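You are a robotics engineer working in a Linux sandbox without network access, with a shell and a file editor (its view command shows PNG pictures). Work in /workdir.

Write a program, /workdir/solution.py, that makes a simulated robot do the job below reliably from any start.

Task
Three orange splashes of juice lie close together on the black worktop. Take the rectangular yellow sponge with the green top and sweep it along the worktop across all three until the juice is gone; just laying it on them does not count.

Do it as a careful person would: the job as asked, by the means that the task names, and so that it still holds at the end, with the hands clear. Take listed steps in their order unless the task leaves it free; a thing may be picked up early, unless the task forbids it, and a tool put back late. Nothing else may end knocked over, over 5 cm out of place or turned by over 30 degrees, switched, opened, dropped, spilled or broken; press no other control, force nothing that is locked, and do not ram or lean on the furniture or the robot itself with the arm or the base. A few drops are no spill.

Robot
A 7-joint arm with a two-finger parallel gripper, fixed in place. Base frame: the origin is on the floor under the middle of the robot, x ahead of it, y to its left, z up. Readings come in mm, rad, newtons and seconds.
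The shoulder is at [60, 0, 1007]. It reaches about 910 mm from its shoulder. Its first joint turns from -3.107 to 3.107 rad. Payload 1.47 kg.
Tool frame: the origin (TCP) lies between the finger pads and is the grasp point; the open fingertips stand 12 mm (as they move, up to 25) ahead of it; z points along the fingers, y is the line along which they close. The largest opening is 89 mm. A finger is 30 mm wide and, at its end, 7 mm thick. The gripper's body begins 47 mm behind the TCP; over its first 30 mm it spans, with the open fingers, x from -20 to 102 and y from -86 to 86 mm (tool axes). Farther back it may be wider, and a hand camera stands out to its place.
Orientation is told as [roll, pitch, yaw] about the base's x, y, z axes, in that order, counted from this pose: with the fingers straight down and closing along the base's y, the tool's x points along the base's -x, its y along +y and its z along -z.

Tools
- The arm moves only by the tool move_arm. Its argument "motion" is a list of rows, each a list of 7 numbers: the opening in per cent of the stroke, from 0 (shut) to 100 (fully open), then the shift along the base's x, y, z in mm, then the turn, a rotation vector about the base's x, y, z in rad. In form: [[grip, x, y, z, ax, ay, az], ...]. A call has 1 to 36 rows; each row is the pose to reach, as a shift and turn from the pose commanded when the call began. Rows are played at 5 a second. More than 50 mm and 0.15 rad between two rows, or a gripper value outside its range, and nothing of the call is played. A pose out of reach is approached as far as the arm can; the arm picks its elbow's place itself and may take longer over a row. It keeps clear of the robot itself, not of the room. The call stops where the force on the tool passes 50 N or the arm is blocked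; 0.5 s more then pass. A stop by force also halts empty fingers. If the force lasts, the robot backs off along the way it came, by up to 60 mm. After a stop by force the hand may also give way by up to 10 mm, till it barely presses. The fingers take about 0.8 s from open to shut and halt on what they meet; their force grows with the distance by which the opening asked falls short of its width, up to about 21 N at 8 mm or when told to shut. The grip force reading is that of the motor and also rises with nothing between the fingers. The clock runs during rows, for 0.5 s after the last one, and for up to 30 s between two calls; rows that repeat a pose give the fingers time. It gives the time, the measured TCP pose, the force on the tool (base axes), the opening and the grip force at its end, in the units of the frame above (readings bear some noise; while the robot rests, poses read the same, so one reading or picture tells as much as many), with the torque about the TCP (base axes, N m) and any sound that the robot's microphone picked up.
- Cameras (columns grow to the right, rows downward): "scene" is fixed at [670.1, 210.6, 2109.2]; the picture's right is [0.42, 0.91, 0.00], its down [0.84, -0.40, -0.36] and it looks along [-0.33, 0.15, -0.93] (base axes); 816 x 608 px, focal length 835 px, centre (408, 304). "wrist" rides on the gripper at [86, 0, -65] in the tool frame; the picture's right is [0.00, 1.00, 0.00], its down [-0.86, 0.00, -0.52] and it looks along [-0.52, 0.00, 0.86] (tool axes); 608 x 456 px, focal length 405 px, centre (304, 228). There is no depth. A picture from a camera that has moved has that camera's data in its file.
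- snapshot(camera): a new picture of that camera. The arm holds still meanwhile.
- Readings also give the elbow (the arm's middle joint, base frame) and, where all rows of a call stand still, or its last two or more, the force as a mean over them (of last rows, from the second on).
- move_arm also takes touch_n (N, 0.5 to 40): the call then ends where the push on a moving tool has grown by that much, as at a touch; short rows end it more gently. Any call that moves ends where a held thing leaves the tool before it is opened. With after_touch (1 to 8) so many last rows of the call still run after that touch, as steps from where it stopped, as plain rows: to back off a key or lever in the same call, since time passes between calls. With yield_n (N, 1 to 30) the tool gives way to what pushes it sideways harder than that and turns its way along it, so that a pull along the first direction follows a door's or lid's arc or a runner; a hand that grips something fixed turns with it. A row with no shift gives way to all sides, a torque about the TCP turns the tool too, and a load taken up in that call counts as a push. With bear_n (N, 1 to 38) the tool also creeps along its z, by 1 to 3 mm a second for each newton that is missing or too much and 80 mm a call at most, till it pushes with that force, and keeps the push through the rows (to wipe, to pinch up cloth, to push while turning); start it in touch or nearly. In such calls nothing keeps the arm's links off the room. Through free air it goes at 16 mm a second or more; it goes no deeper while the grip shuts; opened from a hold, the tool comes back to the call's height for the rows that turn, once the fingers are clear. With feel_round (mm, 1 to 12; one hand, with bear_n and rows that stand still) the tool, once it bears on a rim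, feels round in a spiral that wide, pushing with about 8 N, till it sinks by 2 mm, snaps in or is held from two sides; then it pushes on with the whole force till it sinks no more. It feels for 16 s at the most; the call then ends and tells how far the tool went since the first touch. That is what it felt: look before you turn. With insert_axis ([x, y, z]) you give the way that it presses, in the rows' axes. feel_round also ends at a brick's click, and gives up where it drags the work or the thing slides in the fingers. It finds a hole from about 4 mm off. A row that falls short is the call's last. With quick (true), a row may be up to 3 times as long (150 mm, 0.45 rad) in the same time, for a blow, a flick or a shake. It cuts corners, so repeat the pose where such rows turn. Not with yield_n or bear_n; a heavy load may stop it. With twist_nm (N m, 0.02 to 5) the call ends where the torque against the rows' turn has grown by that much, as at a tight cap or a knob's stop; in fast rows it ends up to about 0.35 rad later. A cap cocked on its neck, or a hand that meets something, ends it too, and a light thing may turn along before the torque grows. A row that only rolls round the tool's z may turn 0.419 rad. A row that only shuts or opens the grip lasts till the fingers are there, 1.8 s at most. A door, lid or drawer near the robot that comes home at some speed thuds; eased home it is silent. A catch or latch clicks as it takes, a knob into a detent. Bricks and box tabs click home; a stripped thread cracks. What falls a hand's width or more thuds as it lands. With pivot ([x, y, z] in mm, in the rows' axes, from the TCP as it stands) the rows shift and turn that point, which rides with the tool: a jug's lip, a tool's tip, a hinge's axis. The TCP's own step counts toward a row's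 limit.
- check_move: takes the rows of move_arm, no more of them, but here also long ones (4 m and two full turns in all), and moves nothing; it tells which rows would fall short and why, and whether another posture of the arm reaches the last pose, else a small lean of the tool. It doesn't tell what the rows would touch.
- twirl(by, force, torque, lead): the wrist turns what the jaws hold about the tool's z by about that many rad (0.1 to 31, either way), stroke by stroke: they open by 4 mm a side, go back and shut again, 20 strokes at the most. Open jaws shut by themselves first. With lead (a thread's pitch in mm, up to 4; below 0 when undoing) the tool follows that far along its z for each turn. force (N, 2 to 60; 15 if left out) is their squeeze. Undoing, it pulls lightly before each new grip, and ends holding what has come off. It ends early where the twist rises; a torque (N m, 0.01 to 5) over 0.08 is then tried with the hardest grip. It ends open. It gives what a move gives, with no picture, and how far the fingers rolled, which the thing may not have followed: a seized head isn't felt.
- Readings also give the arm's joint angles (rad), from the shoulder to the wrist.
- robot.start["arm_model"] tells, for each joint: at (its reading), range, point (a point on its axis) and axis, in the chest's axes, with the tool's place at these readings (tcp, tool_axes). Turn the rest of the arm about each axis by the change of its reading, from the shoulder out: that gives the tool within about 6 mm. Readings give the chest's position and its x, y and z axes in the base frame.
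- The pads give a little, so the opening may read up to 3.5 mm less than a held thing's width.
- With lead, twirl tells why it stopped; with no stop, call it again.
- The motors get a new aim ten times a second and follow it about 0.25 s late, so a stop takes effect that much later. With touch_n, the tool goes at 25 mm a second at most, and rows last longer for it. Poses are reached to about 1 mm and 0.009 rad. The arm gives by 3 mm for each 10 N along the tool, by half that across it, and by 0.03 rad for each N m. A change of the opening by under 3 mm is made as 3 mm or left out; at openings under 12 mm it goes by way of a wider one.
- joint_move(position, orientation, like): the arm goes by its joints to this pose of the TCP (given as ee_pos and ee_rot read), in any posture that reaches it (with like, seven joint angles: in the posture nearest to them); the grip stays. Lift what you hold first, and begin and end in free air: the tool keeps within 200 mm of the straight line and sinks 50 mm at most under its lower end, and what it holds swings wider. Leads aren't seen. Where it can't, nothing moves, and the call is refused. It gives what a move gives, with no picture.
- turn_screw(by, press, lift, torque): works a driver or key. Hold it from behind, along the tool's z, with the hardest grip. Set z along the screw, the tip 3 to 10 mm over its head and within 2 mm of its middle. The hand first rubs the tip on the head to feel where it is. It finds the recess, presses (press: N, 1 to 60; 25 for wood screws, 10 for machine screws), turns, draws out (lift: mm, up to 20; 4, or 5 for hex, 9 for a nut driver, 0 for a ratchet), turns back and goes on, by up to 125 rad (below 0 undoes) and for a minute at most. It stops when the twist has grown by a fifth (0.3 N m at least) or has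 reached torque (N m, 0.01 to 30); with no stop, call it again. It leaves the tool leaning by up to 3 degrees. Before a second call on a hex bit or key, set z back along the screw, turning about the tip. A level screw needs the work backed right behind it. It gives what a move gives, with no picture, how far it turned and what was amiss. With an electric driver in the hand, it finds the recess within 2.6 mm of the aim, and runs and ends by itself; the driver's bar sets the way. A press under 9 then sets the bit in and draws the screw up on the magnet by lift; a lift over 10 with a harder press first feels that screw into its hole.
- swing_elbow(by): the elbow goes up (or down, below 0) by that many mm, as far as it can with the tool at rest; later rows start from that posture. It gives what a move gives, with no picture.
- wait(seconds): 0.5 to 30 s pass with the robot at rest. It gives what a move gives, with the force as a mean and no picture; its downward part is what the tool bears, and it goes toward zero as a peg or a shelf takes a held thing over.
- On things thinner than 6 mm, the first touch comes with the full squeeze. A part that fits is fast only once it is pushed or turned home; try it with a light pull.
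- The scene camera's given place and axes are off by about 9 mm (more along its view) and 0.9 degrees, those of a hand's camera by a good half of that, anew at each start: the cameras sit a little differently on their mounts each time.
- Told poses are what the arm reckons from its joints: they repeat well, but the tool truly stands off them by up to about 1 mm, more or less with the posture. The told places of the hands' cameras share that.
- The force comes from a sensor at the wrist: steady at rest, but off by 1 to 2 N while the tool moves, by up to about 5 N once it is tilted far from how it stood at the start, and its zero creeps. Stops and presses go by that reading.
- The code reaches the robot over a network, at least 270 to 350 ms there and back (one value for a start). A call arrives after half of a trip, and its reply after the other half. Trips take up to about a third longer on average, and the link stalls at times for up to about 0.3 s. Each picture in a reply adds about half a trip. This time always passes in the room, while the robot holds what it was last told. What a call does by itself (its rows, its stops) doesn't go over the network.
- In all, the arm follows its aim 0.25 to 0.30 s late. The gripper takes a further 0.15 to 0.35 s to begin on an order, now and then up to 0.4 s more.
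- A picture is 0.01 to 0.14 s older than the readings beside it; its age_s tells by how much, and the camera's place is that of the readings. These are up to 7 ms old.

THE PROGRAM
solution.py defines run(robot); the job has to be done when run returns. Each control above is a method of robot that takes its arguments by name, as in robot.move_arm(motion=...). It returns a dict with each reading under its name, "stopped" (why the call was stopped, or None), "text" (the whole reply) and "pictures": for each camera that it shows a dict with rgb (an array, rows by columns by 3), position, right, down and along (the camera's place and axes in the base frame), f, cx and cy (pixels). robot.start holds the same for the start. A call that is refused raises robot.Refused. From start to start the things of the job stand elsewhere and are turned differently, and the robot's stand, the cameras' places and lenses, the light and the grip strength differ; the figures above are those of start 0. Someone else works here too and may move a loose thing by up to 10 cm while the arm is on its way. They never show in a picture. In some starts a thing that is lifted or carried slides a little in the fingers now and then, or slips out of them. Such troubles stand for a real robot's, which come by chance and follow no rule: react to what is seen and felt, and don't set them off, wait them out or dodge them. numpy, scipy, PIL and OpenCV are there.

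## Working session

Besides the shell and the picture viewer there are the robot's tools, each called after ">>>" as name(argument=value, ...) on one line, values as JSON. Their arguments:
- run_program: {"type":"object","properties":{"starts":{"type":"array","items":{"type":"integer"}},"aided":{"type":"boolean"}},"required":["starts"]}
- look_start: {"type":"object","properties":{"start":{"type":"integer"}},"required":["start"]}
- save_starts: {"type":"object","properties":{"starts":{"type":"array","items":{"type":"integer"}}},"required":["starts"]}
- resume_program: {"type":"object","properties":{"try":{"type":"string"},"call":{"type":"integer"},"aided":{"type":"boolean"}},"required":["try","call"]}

Start 0 reads:
clock: 0.0
ee_pos: [52.4, 414.2, 1208.1]
ee_rot: [0.0, 0.0, 0.0]
ft_force: [0.0, 0.0, 0.0]
ft_torque: [0.0, 0.0, 0.0]
grip_width: 88.9
grasp_force: 0.1
joint angles: [1.58, -0.105, 0.007, 1.454, 0.0, 1.792, -1.553]
elbow: [58.9, 21.0, 1304.0]
chest position: [0.0, 0.1, 1007.0]
chest axes: [[1.0, 0.0004, 0.0], [-0.0004, 1.0, 0.0], [0.0, 0.0, 1.0]]
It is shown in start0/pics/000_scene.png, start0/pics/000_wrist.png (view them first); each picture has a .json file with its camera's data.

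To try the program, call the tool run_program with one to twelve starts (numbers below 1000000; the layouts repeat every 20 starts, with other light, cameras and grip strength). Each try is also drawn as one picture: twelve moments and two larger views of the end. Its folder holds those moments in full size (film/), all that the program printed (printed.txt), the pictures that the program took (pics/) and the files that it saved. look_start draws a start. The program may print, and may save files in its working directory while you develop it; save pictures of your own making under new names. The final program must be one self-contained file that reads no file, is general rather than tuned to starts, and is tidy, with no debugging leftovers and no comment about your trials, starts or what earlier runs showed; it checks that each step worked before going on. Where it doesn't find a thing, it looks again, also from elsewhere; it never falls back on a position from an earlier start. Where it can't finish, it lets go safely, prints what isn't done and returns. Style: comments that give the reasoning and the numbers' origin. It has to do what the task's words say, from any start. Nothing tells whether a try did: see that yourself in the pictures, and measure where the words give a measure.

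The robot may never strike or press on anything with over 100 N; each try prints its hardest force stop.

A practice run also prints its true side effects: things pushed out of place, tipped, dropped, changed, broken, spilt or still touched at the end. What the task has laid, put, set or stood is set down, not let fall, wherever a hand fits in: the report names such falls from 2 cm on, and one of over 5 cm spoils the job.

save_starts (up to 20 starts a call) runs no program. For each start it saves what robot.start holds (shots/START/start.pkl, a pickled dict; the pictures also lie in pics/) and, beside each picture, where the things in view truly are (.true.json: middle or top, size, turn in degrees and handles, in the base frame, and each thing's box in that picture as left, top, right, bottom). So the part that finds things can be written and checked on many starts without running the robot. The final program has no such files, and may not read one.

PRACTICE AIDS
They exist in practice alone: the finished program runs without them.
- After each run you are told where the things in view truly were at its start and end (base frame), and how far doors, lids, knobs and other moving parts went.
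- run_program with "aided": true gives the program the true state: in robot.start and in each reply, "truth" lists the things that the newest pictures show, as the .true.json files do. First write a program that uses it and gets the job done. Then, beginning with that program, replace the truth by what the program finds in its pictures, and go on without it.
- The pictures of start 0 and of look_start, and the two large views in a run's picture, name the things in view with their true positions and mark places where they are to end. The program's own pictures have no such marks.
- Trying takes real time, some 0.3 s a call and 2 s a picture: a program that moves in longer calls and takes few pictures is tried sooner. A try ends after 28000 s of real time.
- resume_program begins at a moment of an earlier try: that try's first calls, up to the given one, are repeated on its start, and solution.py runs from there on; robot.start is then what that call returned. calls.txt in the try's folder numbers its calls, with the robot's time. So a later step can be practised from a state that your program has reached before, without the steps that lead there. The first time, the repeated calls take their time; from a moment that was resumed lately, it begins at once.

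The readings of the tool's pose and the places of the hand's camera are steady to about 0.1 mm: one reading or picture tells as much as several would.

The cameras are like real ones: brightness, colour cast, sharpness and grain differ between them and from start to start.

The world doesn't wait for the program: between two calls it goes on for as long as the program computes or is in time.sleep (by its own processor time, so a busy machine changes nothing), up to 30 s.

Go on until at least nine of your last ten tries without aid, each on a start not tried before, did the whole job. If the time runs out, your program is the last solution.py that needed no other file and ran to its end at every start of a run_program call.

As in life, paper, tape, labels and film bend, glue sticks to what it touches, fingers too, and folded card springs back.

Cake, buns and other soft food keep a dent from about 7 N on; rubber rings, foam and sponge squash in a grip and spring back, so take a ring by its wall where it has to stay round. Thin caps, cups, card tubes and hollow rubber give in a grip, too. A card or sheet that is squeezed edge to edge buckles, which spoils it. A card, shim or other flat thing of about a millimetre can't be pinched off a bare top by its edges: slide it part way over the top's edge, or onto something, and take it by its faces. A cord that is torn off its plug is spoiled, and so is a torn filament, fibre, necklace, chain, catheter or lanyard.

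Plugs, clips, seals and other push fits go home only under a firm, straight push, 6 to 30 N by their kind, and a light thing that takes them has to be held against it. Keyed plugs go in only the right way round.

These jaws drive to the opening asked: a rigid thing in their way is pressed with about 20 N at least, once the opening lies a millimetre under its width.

```bash
cd /workdir && ls -laR . | head -50 && cat start0/pics/*.json
```

```text
.:
total 16
drwxr-xr-x  4 agent agent 4096 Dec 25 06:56 .
drwxr-xr-x 22 root  root  4096 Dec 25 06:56 ..
drwxr-xr-x  2 agent agent 4096 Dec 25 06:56 pics
drwxr-xr-x  3 agent agent 4096 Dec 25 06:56 start0

./pics:
total 8
drwxr-xr-x 2 agent agent 4096 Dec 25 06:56 .
drwxr-xr-x 4 agent agent 4096 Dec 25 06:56 ..

./start0:
total 12
drwxr-xr-x 3 agent agent 4096 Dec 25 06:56 .
drwxr-xr-x 4 agent agent 4096 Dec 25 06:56 ..
drwxr-xr-x 2 agent agent 4096 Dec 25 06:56 pics

./start0/pics:
total 1036
drwxr-xr-x 2 agent agent   4096 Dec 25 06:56 .
drwxr-xr-x 3 agent agent   4096 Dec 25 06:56 ..
-rw-r--r-- 1 agent agent    195 Jan  1  1970 000_scene.json
-rw-r--r-- 1 agent agent 700337 Jan  1  1970 000_scene.png
-rw-r--r-- 1 agent agent    190 Jan  1  1970 000_wrist.json
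-rw-r--r-- 1 agent agent 341507 Jan  1  1970 000_wrist.png
{"position": [670.1, 210.6, 2109.2], "right": [0.4245, 0.9054, 0.0], "down": [0.8434, -0.3955, -0.3638], "along": [-0.3294, 0.1545, -0.9315], "f": 835.2, "cx": 408.0, "cy": 304.0, "age_s": 0.024}{"position": [-33.9, 414.8, 1271.7], "right": [-0.0004, 1.0, 0.001], "down": [0.8554, -0.0002, 0.518], "along": [0.518, 0.001, -0.8554], "f": 404.9, "cx": 304.0, "cy": 228.0, "age_s": 0.027}
```

View /workdir/start0/pics/000_scene.png

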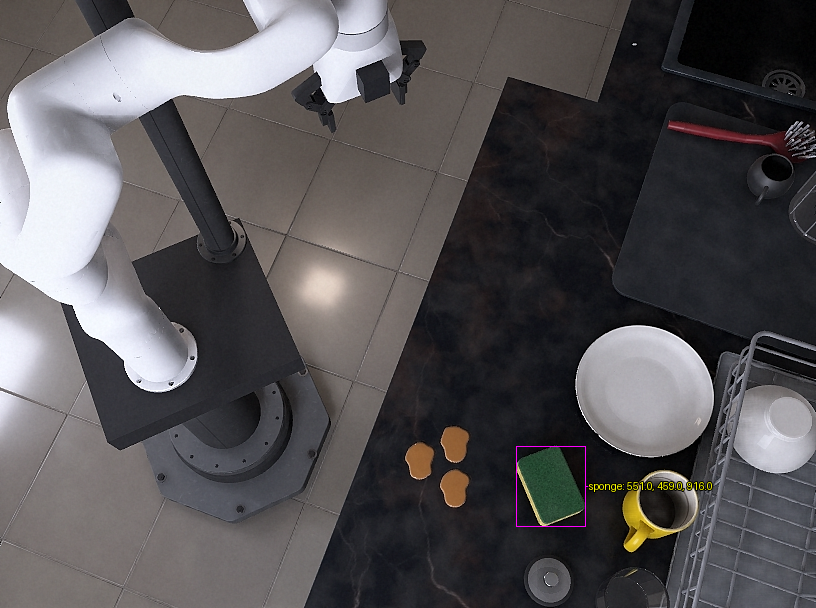

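View /workdir/start0/pics/000_wrist.png

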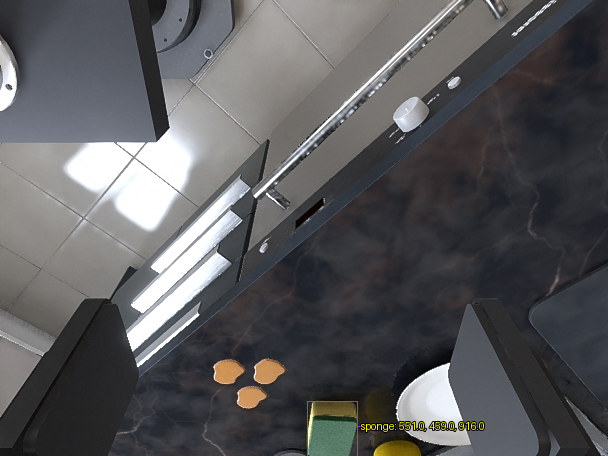

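>>> save_starts(starts=[0,1,2,3,4,5,6,7,8,9,10,11,12,13,14,15,16,17,18,19])

```text
shots/0: start.pkl, pics/000_scene.true.json, pics/000_wrist.true.json
shots/1: start.pkl, pics/000_scene.true.json, pics/000_wrist.true.json
shots/2: start.pkl, pics/000_scene.true.json, pics/000_wrist.true.json
shots/3: start.pkl, pics/000_scene.true.json, pics/000_wrist.true.json
shots/4: start.pkl, pics/000_scene.true.json, pics/000_wrist.true.json
shots/5: start.pkl, pics/000_scene.true.json, pics/000_wrist.true.json
shots/6: start.pkl, pics/000_scene.true.json, pics/000_wrist.true.json
shots/7: start.pkl, pics/000_scene.true.json, pics/000_wrist.true.json
shots/8: start.pkl, pics/000_scene.true.json, pics/000_wrist.true.json
shots/9: start.pkl, pics/000_scene.true.json, pics/000_wrist.true.json
shots/10: start.pkl, pics/000_scene.true.json, pics/000_wrist.true.json
shots/11: start.pkl, pics/000_scene.true.json, pics/000_wrist.true.json
shots/12: start.pkl, pics/000_scene.true.json, pics/000_wrist.true.json
shots/13: start.pkl, pics/000_scene.true.json, pics/000_wrist.true.json
shots/14: start.pkl, pics/000_scene.true.json, pics/000_wrist.true.json
shots/15: start.pkl, pics/000_scene.true.json, pics/000_wrist.true.json
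shots/16: start.pkl, pics/000_scene.true.json, pics/000_wrist.true.json
shots/17: start.pkl, pics/000_scene.true.json, pics/000_wrist.true.json
shots/18: start.pkl, pics/000_scene.true.json, pics/000_wrist.true.json
shots/19: start.pkl, pics/000_scene.true.json, pics/000_wrist.true.json
```

```bash
cd /workdir && ls -R shots/0 && cat shots/0/pics/*.true.json && python3 -c "
import pickle, numpy as np
d=pickle.load(open('shots/0/start.pkl','rb'))
for k,v in d.items():
    if k=='pictures':
        for c,p in v.items():
            print(c,{a:(b if a!='rgb' else b.shape) for a,b in p.items()})
    else: print(k,v)
"; python3 -V; nproc; python3 -c "import cv2, scipy; print(cv2.__version__, scipy.__version__)"
```

```text
shots/0:
pics
start.pkl

shots/0/pics:
000_scene.json
000_scene.png
000_scene.true.json
000_wrist.json
000_wrist.png
000_wrist.true.json
{"time_s": 0.0, "things": [{"name": "sponge", "centre": [551.0, 459.0, 916.0], "corners": [[598.0, 485.0, 903.0], [509.0, 493.0, 917.0], [504.0, 433.0, 903.0], [593.0, 426.0, 903.0]], "top_z": 932.0, "box": [516, 446, 585, 526]}]}{"time_s": 0.0, "things": [{"name": "sponge", "centre": [551.0, 459.0, 916.0], "corners": [[598.0, 485.0, 903.0], [509.0, 493.0, 917.0], [504.0, 433.0, 903.0], [593.0, 426.0, 903.0]], "top_z": 932.0, "box": [307, 401, 357, 456]}]}stopped None
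text clock: 0.0
ee_pos: [52.4, 414.2, 1208.1]
ee_rot: [0.0, 0.0, 0.0]
ft_force: [0.0, 0.0, 0.0]
ft_torque: [0.0, 0.0, 0.0]
grip_width: 88.9
grasp_force: 0.1
joint angles: [1.58, -0.105, 0.007, 1.454, 0.0, 1.792, -1.553]
elbow: [58.9, 21.0, 1304.0]
chest position: [0.0, 0.1, 1007.0]
chest axes: [[1.0, 0.0004, 0.0], [-0.0004, 1.0, 0.0], [0.0, 0.0, 1.0]]
clock 0.0
ee_pos [52.4, 414.2, 1208.1]
ee_rot [0.0, 0.0, 0.0]
ft_force [0.0, 0.0, 0.0]
ft_torque [0.0, 0.0, 0.0]
grip_width 88.9
grasp_force 0.1
joint angles [1.58, -0.105, 0.007, 1.454, 0.0, 1.792, -1.553]
elbow [58.9, 21.0, 1304.0]
chest position [0.0, 0.1, 1007.0]
chest axes [[1.0, 0.0004, 0.0], [-0.0004, 1.0, 0.0], [0.0, 0.0, 1.0]]
scene {'position': array([ 670.1,  210.6, 2109.2]), 'right': array([0.4245, 0.9054, 0.    ]), 'down': array([ 0.8434, -0.3955, -0.3638]), 'along': array([-0.3294,  0.1545, -0.9315]), 'f': 835.2, 'cx': 408.0, 'cy': 304.0, 'age_s': 0.024, 'rgb': (608, 816, 3)}
wrist {'position': array([ -33.9,  414.8, 1271.7]), 'right': array([-4.e-04,  1.e+00,  1.e-03]), 'down': array([ 8.554e-01, -2.000e-04,  5.180e-01]), 'along': array([ 0.518 ,  0.001 , -0.8554]), 'f': 404.9, 'cx': 304.0, 'cy': 228.0, 'age_s': 0.027, 'rgb': (456, 608, 3)}
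arm_model {'at': [1.58005, -0.10542, 0.00785, 1.45456, 0.0007, 1.7928, -1.55369], 'range': [[-3.05433, 3.05433], [-2.02458, 2.05949], [-3.05433, 3.05433], [-0.05236, 3.15905], [-3.05433, 3.05433], [-1.65806, 3.10669], [-3.05433, 3.05433]], 'point': [[60.0, 0.0, 0.0], [60.0, 0.0, 0.0], [60.3, -30.9, 291.4], [59.4, 21.4, 296.9], [53.9, 338.4, 447.8], [53.9, 338.4, 447.8], [52.6, 414.3, 350.8]], 'axis': [[0.0, 0.0, 1.0], [-1.0, -0.0092, 0.0], [0.001, -0.1053, 0.9944], [-0.9999, -0.017, -0.0008], [-0.0168, 0.9754, 0.2199], [-0.9999, -0.0172, -0.0001], [0.0001, -0.0002, -1.0]], 'slides': [False, False, False, False, False, False, False], 'tcp': [52.6, 414.3, 201.0], 'tool_axes': [[-1.0, 0.0, -0.0001], [0.0, 1.0, -0.0002], [0.0001, -0.0002, -1.0]]}
Python 3.13.15
2
4.12.0 1.16.1
```

```bash
cd /workdir && mkdir -p work && cat > work/sheet.py <<'E'
import pickle, numpy as np, cv2, json
for cam in ['scene','wrist']:
    ims=[]
    for s in range(20):
        d=pickle.load(open(f'shots/{s}/start.pkl','rb'))
        im=d['pictures'][cam]['rgb'][:,:,::-1].copy()
        cv2.putText(im,str(s),(10,40),0,1.4,(0,0,255),3)
        ims.append(im)
    for k in range(0,20,4):
        a=ims[k:k+4]
        cv2.imwrite(f'work/{cam}_{k}.png',np.vstack([np.hstack(a[:2]),np.hstack(a[2:])]))
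for s in range(20):
    d=pickle.load(open(f'shots/{s}/start.pkl','rb'))
    print(s,d['ee_pos'],d['ee_rot'],d['pictures']['scene']['position'],d['chest_position'] if 'chest_position' in d else '')
    print('   ',open(f'shots/{s}/pics/000_scene.true.json').read().replace('\n','').replace('  ',''))
E
python3 work/sheet.py
```

```text
0 [52.4, 414.2, 1208.1] [0.0, 0.0, 0.0] [ 670.1  210.6 2109.2] 
    {"time_s": 0.0, "things": [{"name": "sponge", "centre": [551.0, 459.0, 916.0], "corners": [[598.0, 485.0, 903.0], [509.0, 493.0, 917.0], [504.0, 433.0, 903.0], [593.0, 426.0, 903.0]], "top_z": 932.0, "box": [516, 446, 585, 526]}]}
1 [354.0, 183.4, 1174.0] [0.0, -0.002, 0.0] [ 346.6  285.  1770.1] 
    {"time_s": 0.0, "things": [{"name": "sponge", "centre": [484.0, 533.0, 916.0], "corners": [[533.0, 555.0, 903.0], [445.0, 570.0, 903.0], [435.0, 511.0, 917.0], [523.0, 496.0, 929.0]], "top_z": 932.0, "box": [439, 166, 530, 233]}]}
2 [348.6, 404.3, 1131.9] [0.0, 0.0, 0.0] [ 572.2  431.5 2104.4] 
    {"time_s": 0.0, "things": [{"name": "sponge", "centre": [452.0, 500.0, 916.0], "corners": [[482.0, 544.0, 903.0], [422.0, 545.0, 917.0], [421.0, 456.0, 929.0], [481.0, 455.0, 903.0]], "top_z": 932.0, "box": [435, 386, 511, 449]}, {"name": "sink plug", "centre": [555.0, 435.0, 913.0], "size": [68.0, 68.0, 27.0], "yaw": -45.0, "tilt": 0, "foot_top_z": [900.0, 927.0], "handles": [[555.0, 435.0, 922.0]], "box": [384, 451, 432, 501]}, {"name": "used mug", "centre": [541.0, 590.0, 947.0], "size": [116.0, 78.0, 95.0], "yaw": -65.0, "tilt": 0, "foot_top_z": [900.0, 995.0], "handles": [[564.0, 542.0, 955.0]], "box": [480, 465, 571, 528]}, {"name": "drinking glass", "centre": [622.0, 509.0, 946.0], "size": [80.0, 78.0, 92.0], "yaw": -45.0, "tilt": 0, "foot_top_z": [900.0, 992.0], "box": [418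, 511, 480, 575]}, {"name": "dirty plate", "centre": [381.0, 685.0, 910.0], "size": [200.0, 197.0, 20.0], "yaw": -45.0, "tilt": 0, "foot_top_z": [900.0, 920.0], "box": [541, 336, 683, 477]}]}
3 [304.9, 98.8, 1210.0] [0.002, -0.002, 0.002] [ 343.5  304.2 1778.6] 
    {"time_s": 0.0, "things": [{"name": "sponge", "centre": [503.0, 458.0, 916.0], "corners": [[519.0, 509.0, 903.0], [449.0, 453.0, 903.0], [486.0, 406.0, 917.0], [556.0, 462.0, 929.0]], "top_z": 932.0, "box": [375, 91, 434, 177]}]}
4 [69.1, 457.4, 1174.2] [0.002, 0.0, -0.002] [ 493.1  291.6 1772.4] 
    {"time_s": 0.0, "things": [{"name": "sponge", "centre": [454.0, 385.0, 916.0], "corners": [[469.0, 436.0, 903.0], [400.0, 380.0, 917.0], [438.0, 333.0, 903.0], [507.0, 390.0, 903.0]], "top_z": 932.0, "box": [455, 443, 548, 541]}, {"name": "dishwasher program dial", "centre": [7.0, 513.0, 777.0], "handles": [[5.0, 511.0, 777.0]], "moves": "turns", "axis": [0.71, 0.71, 0.0], "pivot": [15.0, 521.0, 777.0], "now": 0.0, "shut_open": [0.0, 240.0]}, {"name": "dirty plate", "centre": [381.0, 615.0, 910.0], "size": [200.0, 197.0, 20.0], "yaw": -45.0, "tilt": 0, "foot_top_z": [900.0, 920.0], "box": [609, 349, 780, 518]}]}
5 [345.1, 308.2, 1124.7] [0.0, 0.0, 0.0] [ 347.4  608.1 1732.1] 
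    {"time_s": 0.0, "things": [{"name": "sponge", "centre": [457.0, 484.0, 916.0], "corners": [[507.0, 504.0, 903.0], [457.0, 538.0, 917.0], [407.0, 464.0, 929.0], [456.0, 430.0, 903.0]], "top_z": 932.0, "box": [243, 456, 350, 574]}, {"name": "sink plug", "centre": [555.0, 435.0, 913.0], "size": [68.0, 68.0, 27.0], "yaw": -45.0, "tilt": 0, "foot_top_z": [900.0, 927.0], "handles": [[555.0, 435.0, 922.0]], "box": [171, 437, 238, 504]}, {"name": "drinking glass", "centre": [622.0, 509.0, 946.0], "size": [80.0, 78.0, 92.0], "yaw": -45.0, "tilt": 0, "foot_top_z": [900.0, 992.0], "box": [54, 491, 167, 585]}, {"name": "used mug", "centre": [541.0, 591.0, 947.0], "size": [116.0, 78.0, 95.0], "yaw": -65.0, "tilt": 0, "foot_top_z": [900.0, 995.0], "handles": [[563.0, 542.0, 955.0]], "box": [162, 570, 220, 608]}, {"name": "top drawer unit drawer", "centre": [549.0, 351.0, 782.0], "handles": [[380.0, 183.0, 851.0]], "moves": "slides", "axis": [-0.71, -0.71, 0.0], "now": 0.0, "shut_open": [0.0, 475.0]}]}
6 [390.4, -24.5, 1159.3] [0.002, 0.0, 0.0] [ 480.6   73.  1758.9] 
    {"time_s": 0.0, "things": [{"name": "sponge", "centre": [503.0, 405.0, 916.0], "corners": [[501.0, 459.0, 917.0], [452.0, 424.0, 903.0], [505.0, 352.0, 903.0], [553.0, 387.0, 903.0]], "top_z": 932.0, "box": [552, 312, 632, 409]}]}
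7 [51.2, 391.6, 1189.9] [0.003, 0.0, 0.003] [ 241.2  395.3 1829.6] 
    {"time_s": 0.0, "things": [{"name": "sponge", "centre": [528.0, 422.0, 916.0], "corners": [[537.0, 476.0, 903.0], [482.0, 451.0, 903.0], [519.0, 369.0, 917.0], [574.0, 394.0, 903.0]], "top_z": 932.0, "box": [194, 290, 286, 388]}, {"name": "dishwasher program dial", "centre": [77.0, 513.0, 777.0], "handles": [[76.0, 512.0, 777.0]], "moves": "turns", "axis": [0.71, 0.71, 0.0], "pivot": [85.0, 521.0, 777.0], "now": 0.0, "shut_open": [0.0, 240.0]}]}
8 [178.7, 426.9, 1178.7] [0.0, 0.0, 0.0] [ 478.9  242.4 1748.1] 
    {"time_s": 0.0, "things": [{"name": "sponge", "centre": [435.0, 424.0, 916.0], "corners": [[488.0, 415.0, 917.0], [423.0, 476.0, 929.0], [382.0, 432.0, 903.0], [447.0, 371.0, 903.0]], "top_z": 932.0, "box": [523, 399, 621, 513]}, {"name": "dirty plate", "centre": [381.0, 614.0, 910.0], "size": [200.0, 197.0, 20.0], "yaw": -45.0, "tilt": 0, "foot_top_z": [900.0, 920.0], "box": [630, 258, 816, 446]}, {"name": "used mug", "centre": [541.0, 520.0, 947.0], "size": [116.0, 78.0, 95.0], "yaw": -65.0, "tilt": 0, "foot_top_z": [900.0, 995.0], "handles": [[564.0, 471.0, 955.0]], "box": [670, 469, 793, 579]}]}
9 [242.9, 447.4, 1128.1] [-0.002, 0.0, 0.0] [ 344.1  314.9 1785.7] 
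    {"time_s": 0.0, "things": [{"name": "sponge", "centre": [430.0, 436.0, 916.0], "corners": [[454.0, 484.0, 903.0], [376.0, 440.0, 903.0], [405.0, 388.0, 917.0], [483.0, 432.0, 929.0]], "top_z": 932.0, "box": [466, 421, 546, 525]}, {"name": "dirty plate", "centre": [381.0, 615.0, 910.0], "size": [200.0, 197.0, 20.0], "yaw": -45.0, "tilt": 0, "foot_top_z": [900.0, 920.0], "box": [589, 386, 785, 583]}, {"name": "used mug", "centre": [541.0, 520.0, 947.0], "size": [116.0, 78.0, 95.0], "yaw": -65.0, "tilt": 0, "foot_top_z": [900.0, 995.0], "handles": [[563.0, 471.0, 955.0]], "box": [502, 560, 620, 608]}, {"name": "sink plug", "centre": [555.0, 364.0, 913.0], "size": [68.0, 68.0, 27.0], "yaw": -45.0, "tilt": 0, "foot_top_z": [900.0, 927.0], "handles": [[555.0, 364.0, 922.0]], "box": [368, 529, 433, 595]}, {"name": "drinking glass", "centre": [622.0, 439.0, 946.0], "size": [80.0, 78.0, 92.0], "yaw": -45.0, "tilt": 0, "foot_top_z": [900.0, 992.0]}, {"name": "upturned bowl", "centre": [509.0, 743.0, 962.0], "size": [125.0, 123.0, 68.0], "yaw": -45.0, "tilt": 180, "foot_top_z": [928.0, 996.0], "box": [727, 586, 816, 608]}]}
10 [184.3, 424.4, 1188.7] [0.0, 0.0, 0.0] [ 328.7  339.4 1787.7] 
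    {"time_s": 0.0, "things": [{"name": "sponge", "centre": [439.0, 409.0, 916.0], "corners": [[493.0, 405.0, 903.0], [422.0, 461.0, 917.0], [385.0, 413.0, 903.0], [456.0, 358.0, 903.0]], "top_z": 932.0, "box": [269, 427, 378, 525]}, {"name": "dirty plate", "centre": [381.0, 614.0, 910.0], "size": [200.0, 197.0, 20.0], "yaw": -45.0, "tilt": 0, "foot_top_z": [900.0, 920.0], "box": [338, 567, 496, 608]}, {"name": "used mug", "centre": [541.0, 520.0, 947.0], "size": [116.0, 78.0, 95.0], "yaw": -65.0, "tilt": 0, "foot_top_z": [900.0, 995.0], "handles": [[564.0, 471.0, 955.0]], "box": [196, 561, 293, 608]}]}
11 [379.1, 152.9, 1154.6] [0.0, -0.002, -0.001] [ 532.6  213.4 1761.3] 
    {"time_s": 0.0, "things": [{"name": "sponge", "centre": [499.0, 449.0, 916.0], "corners": [[546.0, 474.0, 929.0], [493.0, 502.0, 903.0], [452.0, 423.0, 903.0], [505.0, 395.0, 917.0]], "top_z": 932.0, "box": [552, 333, 658, 407]}, {"name": "sink plug", "centre": [590.0, 400.0, 913.0], "size": [68.0, 68.0, 27.0], "yaw": -45.0, "tilt": 0, "foot_top_z": [900.0, 927.0], "handles": [[590.0, 400.0, 922.0]], "box": [580, 440, 649, 509]}]}
12 [327.5, 421.5, 1127.8] [0.0, 0.0, 0.0] [ 478.3  200.5 1758.8] 
    {"time_s": 0.0, "things": [{"name": "sponge", "centre": [486.0, 466.0, 916.0], "corners": [[529.0, 498.0, 903.0], [473.0, 518.0, 903.0], [442.0, 434.0, 917.0], [499.0, 414.0, 903.0]], "top_z": 932.0, "box": [545, 290, 658, 385]}, {"name": "dirty plate", "centre": [416.0, 650.0, 910.0], "size": [200.0, 197.0, 20.0], "yaw": -45.0, "tilt": 0, "foot_top_z": [900.0, 920.0], "box": [575, 90, 761, 263]}, {"name": "used mug", "centre": [576.0, 555.0, 947.0], "size": [116.0, 78.0, 95.0], "yaw": -65.0, "tilt": 0, "foot_top_z": [900.0, 995.0], "handles": [[599.0, 507.0, 955.0]], "box": [689, 263, 804, 387]}, {"name":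 "sink plug", "centre": [590.0, 400.0, 913.0], "size": [68.0, 68.0, 27.0], "yaw": -45.0, "tilt": 0, "foot_top_z": [900.0, 927.0], "handles": [[590.0, 400.0, 922.0]], "box": [597, 425, 666, 494]}, {"name": "drinking glass", "centre": [658.0, 474.0, 946.0], "size": [80.0, 78.0, 92.0], "yaw": -45.0, "tilt": 0, "foot_top_z": [900.0, 992.0], "box": [695, 402, 813, 492]}, {"name": "upturned bowl", "centre": [544.0, 778.0, 962.0], "size": [125.0, 123.0, 68.0], "yaw": -45.0, "tilt": 180, "foot_top_z": [928.0, 996.0], "box": [781, 119, 816, 218]}]}
13 [360.1, 153.9, 1117.2] [0.0, 0.0, 0.0] [ 349.6  280.7 1767.8] 
    {"time_s": 0.0, "things": [{"name": "sponge", "centre": [532.0, 478.0, 916.0], "corners": [[584.0, 493.0, 929.0], [537.0, 531.0, 903.0], [481.0, 462.0, 903.0], [527.0, 424.0, 903.0]], "top_z": 932.0, "box": [428, 120, 486, 206]}, {"name": "sink plug", "centre": [626.0, 435.0, 913.0], "size": [68.0, 68.0, 27.0], "yaw": -45.0, "tilt": 0, "foot_top_z": [900.0, 927.0], "handles": [[626.0, 435.0, 922.0]], "box": [510, 123, 566, 178]}]}
14 [162.1, 433.4, 1164.0] [0.0, 0.0, 0.0] [ 444.9  230.7 1783.1] 
    {"time_s": 0.0, "things": [{"name": "sponge", "centre": [467.0, 378.0, 916.0], "corners": [[517.0, 396.0, 917.0], [430.0, 417.0, 903.0], [416.0, 359.0, 917.0], [503.0, 338.0, 929.0]], "top_z": 932.0, "box": [535, 437, 612, 538]}, {"name": "dirty plate", "centre": [416.0, 579.0, 910.0], "size": [200.0, 197.0, 20.0], "yaw": -45.0, "tilt": 0, "foot_top_z": [900.0, 920.0], "box": [649, 287, 816, 483]}]}
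15 [438.2, 200.0, 1127.4] [0.0, 0.0, 0.0] [ 512.4  160.7 1809.3] 
    {"time_s": 0.0, "things": [{"name": "sponge", "centre": [653.0, 317.0, 916.0], "corners": [[670.0, 368.0, 903.0], [600.0, 313.0, 903.0], [637.0, 266.0, 917.0], [707.0, 321.0, 929.0]], "top_z": 932.0, "box": [546, 383, 643, 447]}, {"name": "sink plug", "centre": [590.0, 400.0, 913.0], "size": [68.0, 68.0, 27.0], "yaw": -45.0, "tilt": 0, "foot_top_z": [900.0, 927.0], "handles": [[590.0, 400.0, 922.0]], "box": [555, 292, 616, 353]}, {"name": "top drawer unit drawer", "centre": [584.0, 316.0, 782.0], "handles": [[416.0, 147.0, 851.0]], "moves": "slides", "axis": [-0.71, -0.71, 0.0], "now": 0.0, "shut_open": [0.0, 475.0]}, {"name": "drinking glass", "centre": [657.0, 474.0, 946.0], "size": [80.0, 78.0, 92.0], "yaw": -45.0, "tilt": 0, "foot_top_z": [900.0, 992.0], "box": [640, 251, 739, 336]}, {"name": "used mug", "centre": [576.0, 555.0, 947.0], "size": [116.0, 78.0, 95.0], "yaw": -65.0, "tilt": 0, "foot_top_z": [900.0, 995.0], "handles": [[599.0, 507.0, 955.0]], "box": [620, 129, 718, 244]}]}
16 [302.8, 103.4, 1167.2] [0.005, 0.004, 0.0] [ 682.2  536.  2080.9] 
    {"time_s": 0.0, "things": [{"name": "sponge", "centre": [491.0, 518.0, 916.0], "corners": [[535.0, 548.0, 929.0], [479.0, 570.0, 903.0], [447.0, 487.0, 903.0], [502.0, 465.0, 903.0]], "top_z": 932.0, "box": [444, 412, 519, 495]}]}
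17 [380.9, 263.1, 1214.3] [0.0, 0.0, 0.0] [ 181.6  270.3 1751.6] 
    {"time_s": 0.0, "things": [{"name": "sponge", "centre": [470.0, 461.0, 916.0], "corners": [[514.0, 492.0, 917.0], [424.0, 490.0, 903.0], [426.0, 430.0, 917.0], [515.0, 432.0, 929.0]], "top_z": 932.0, "box": [257, 172, 341, 275]}, {"name": "sink plug", "centre": [590.0, 400.0, 913.0], "size": [68.0, 68.0, 27.0], "yaw": -45.0, "tilt": 0, "foot_top_z": [900.0, 927.0], "handles": [[590.0, 400.0, 922.0]], "box": [357, 115, 419, 171]}, {"name": "drinking glass", "centre": [658.0, 474.0, 946.0], "size": [80.0, 78.0, 92.0], "yaw": -45.0, "tilt": 0, "foot_top_z": [900.0, 992.0], "box": [295, 0, 373, 103]}]}
18 [45.2, 414.9, 1118.6] [0.002, 0.0, 0.0] [ 317.5  657.1 1760.8] 
    {"time_s": 0.0, "things": [{"name": "sponge", "centre": [445.0, 417.0, 916.0], "corners": [[460.0, 469.0, 903.0], [403.0, 451.0, 903.0], [431.0, 366.0, 917.0], [488.0, 384.0, 903.0]], "top_z": 932.0, "box": [173, 463, 272, 580]}, {"name": "dishwasher program dial", "centre": [7.0, 513.0, 777.0], "handles": [[5.0, 511.0, 777.0]], "moves": "turns", "axis": [0.71, 0.71, 0.0], "pivot": [15.0, 521.0, 777.0], "now": 0.0, "shut_open": [0.0, 240.0]}, {"name": "dirty plate", "centre": [381.0, 615.0, 910.0], "size": [200.0, 197.0, 20.0], "yaw": -45.0, "tilt": 0, "foot_top_z": [900.0, 920.0], "box": [303, 606, 340, 608]}]}
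19 [303.5, 349.4, 1188.2] [0.0, 0.0, 0.0] [ 584.9  166.2 1733.5] 
    {"time_s": 0.0, "things": [{"name": "sponge", "centre": [522.0, 433.0, 916.0], "corners": [[529.0, 486.0, 903.0], [475.0, 460.0, 917.0], [515.0, 379.0, 929.0], [569.0, 406.0, 903.0]], "top_z": 932.0, "box": [552, 343, 649, 453]}, {"name": "dirty plate", "centre": [452.0, 614.0, 910.0], "size": [200.0, 197.0, 20.0], "yaw": -45.0, "tilt": 0, "foot_top_z": [900.0, 920.0], "box": [599, 173, 785, 340]}, {"name": "sink plug", "centre": [626.0, 364.0, 913.0], "size": [68.0, 68.0, 27.0], "yaw": -45.0, "tilt": 0, "foot_top_z": [900.0, 927.0], "handles": [[626.0, 364.0, 922.0]], "box": [575, 488, 644, 559]}, {"name": "used mug", "centre": [612.0, 520.0, 947.0], "size": [116.0, 78.0, 95.0], "yaw": -65.0, "tilt": 0, "foot_top_z": [900.0, 995.0], "handles": [[634.0, 471.0, 955.0]], "box": [689, 346, 803, 466]}]}
```

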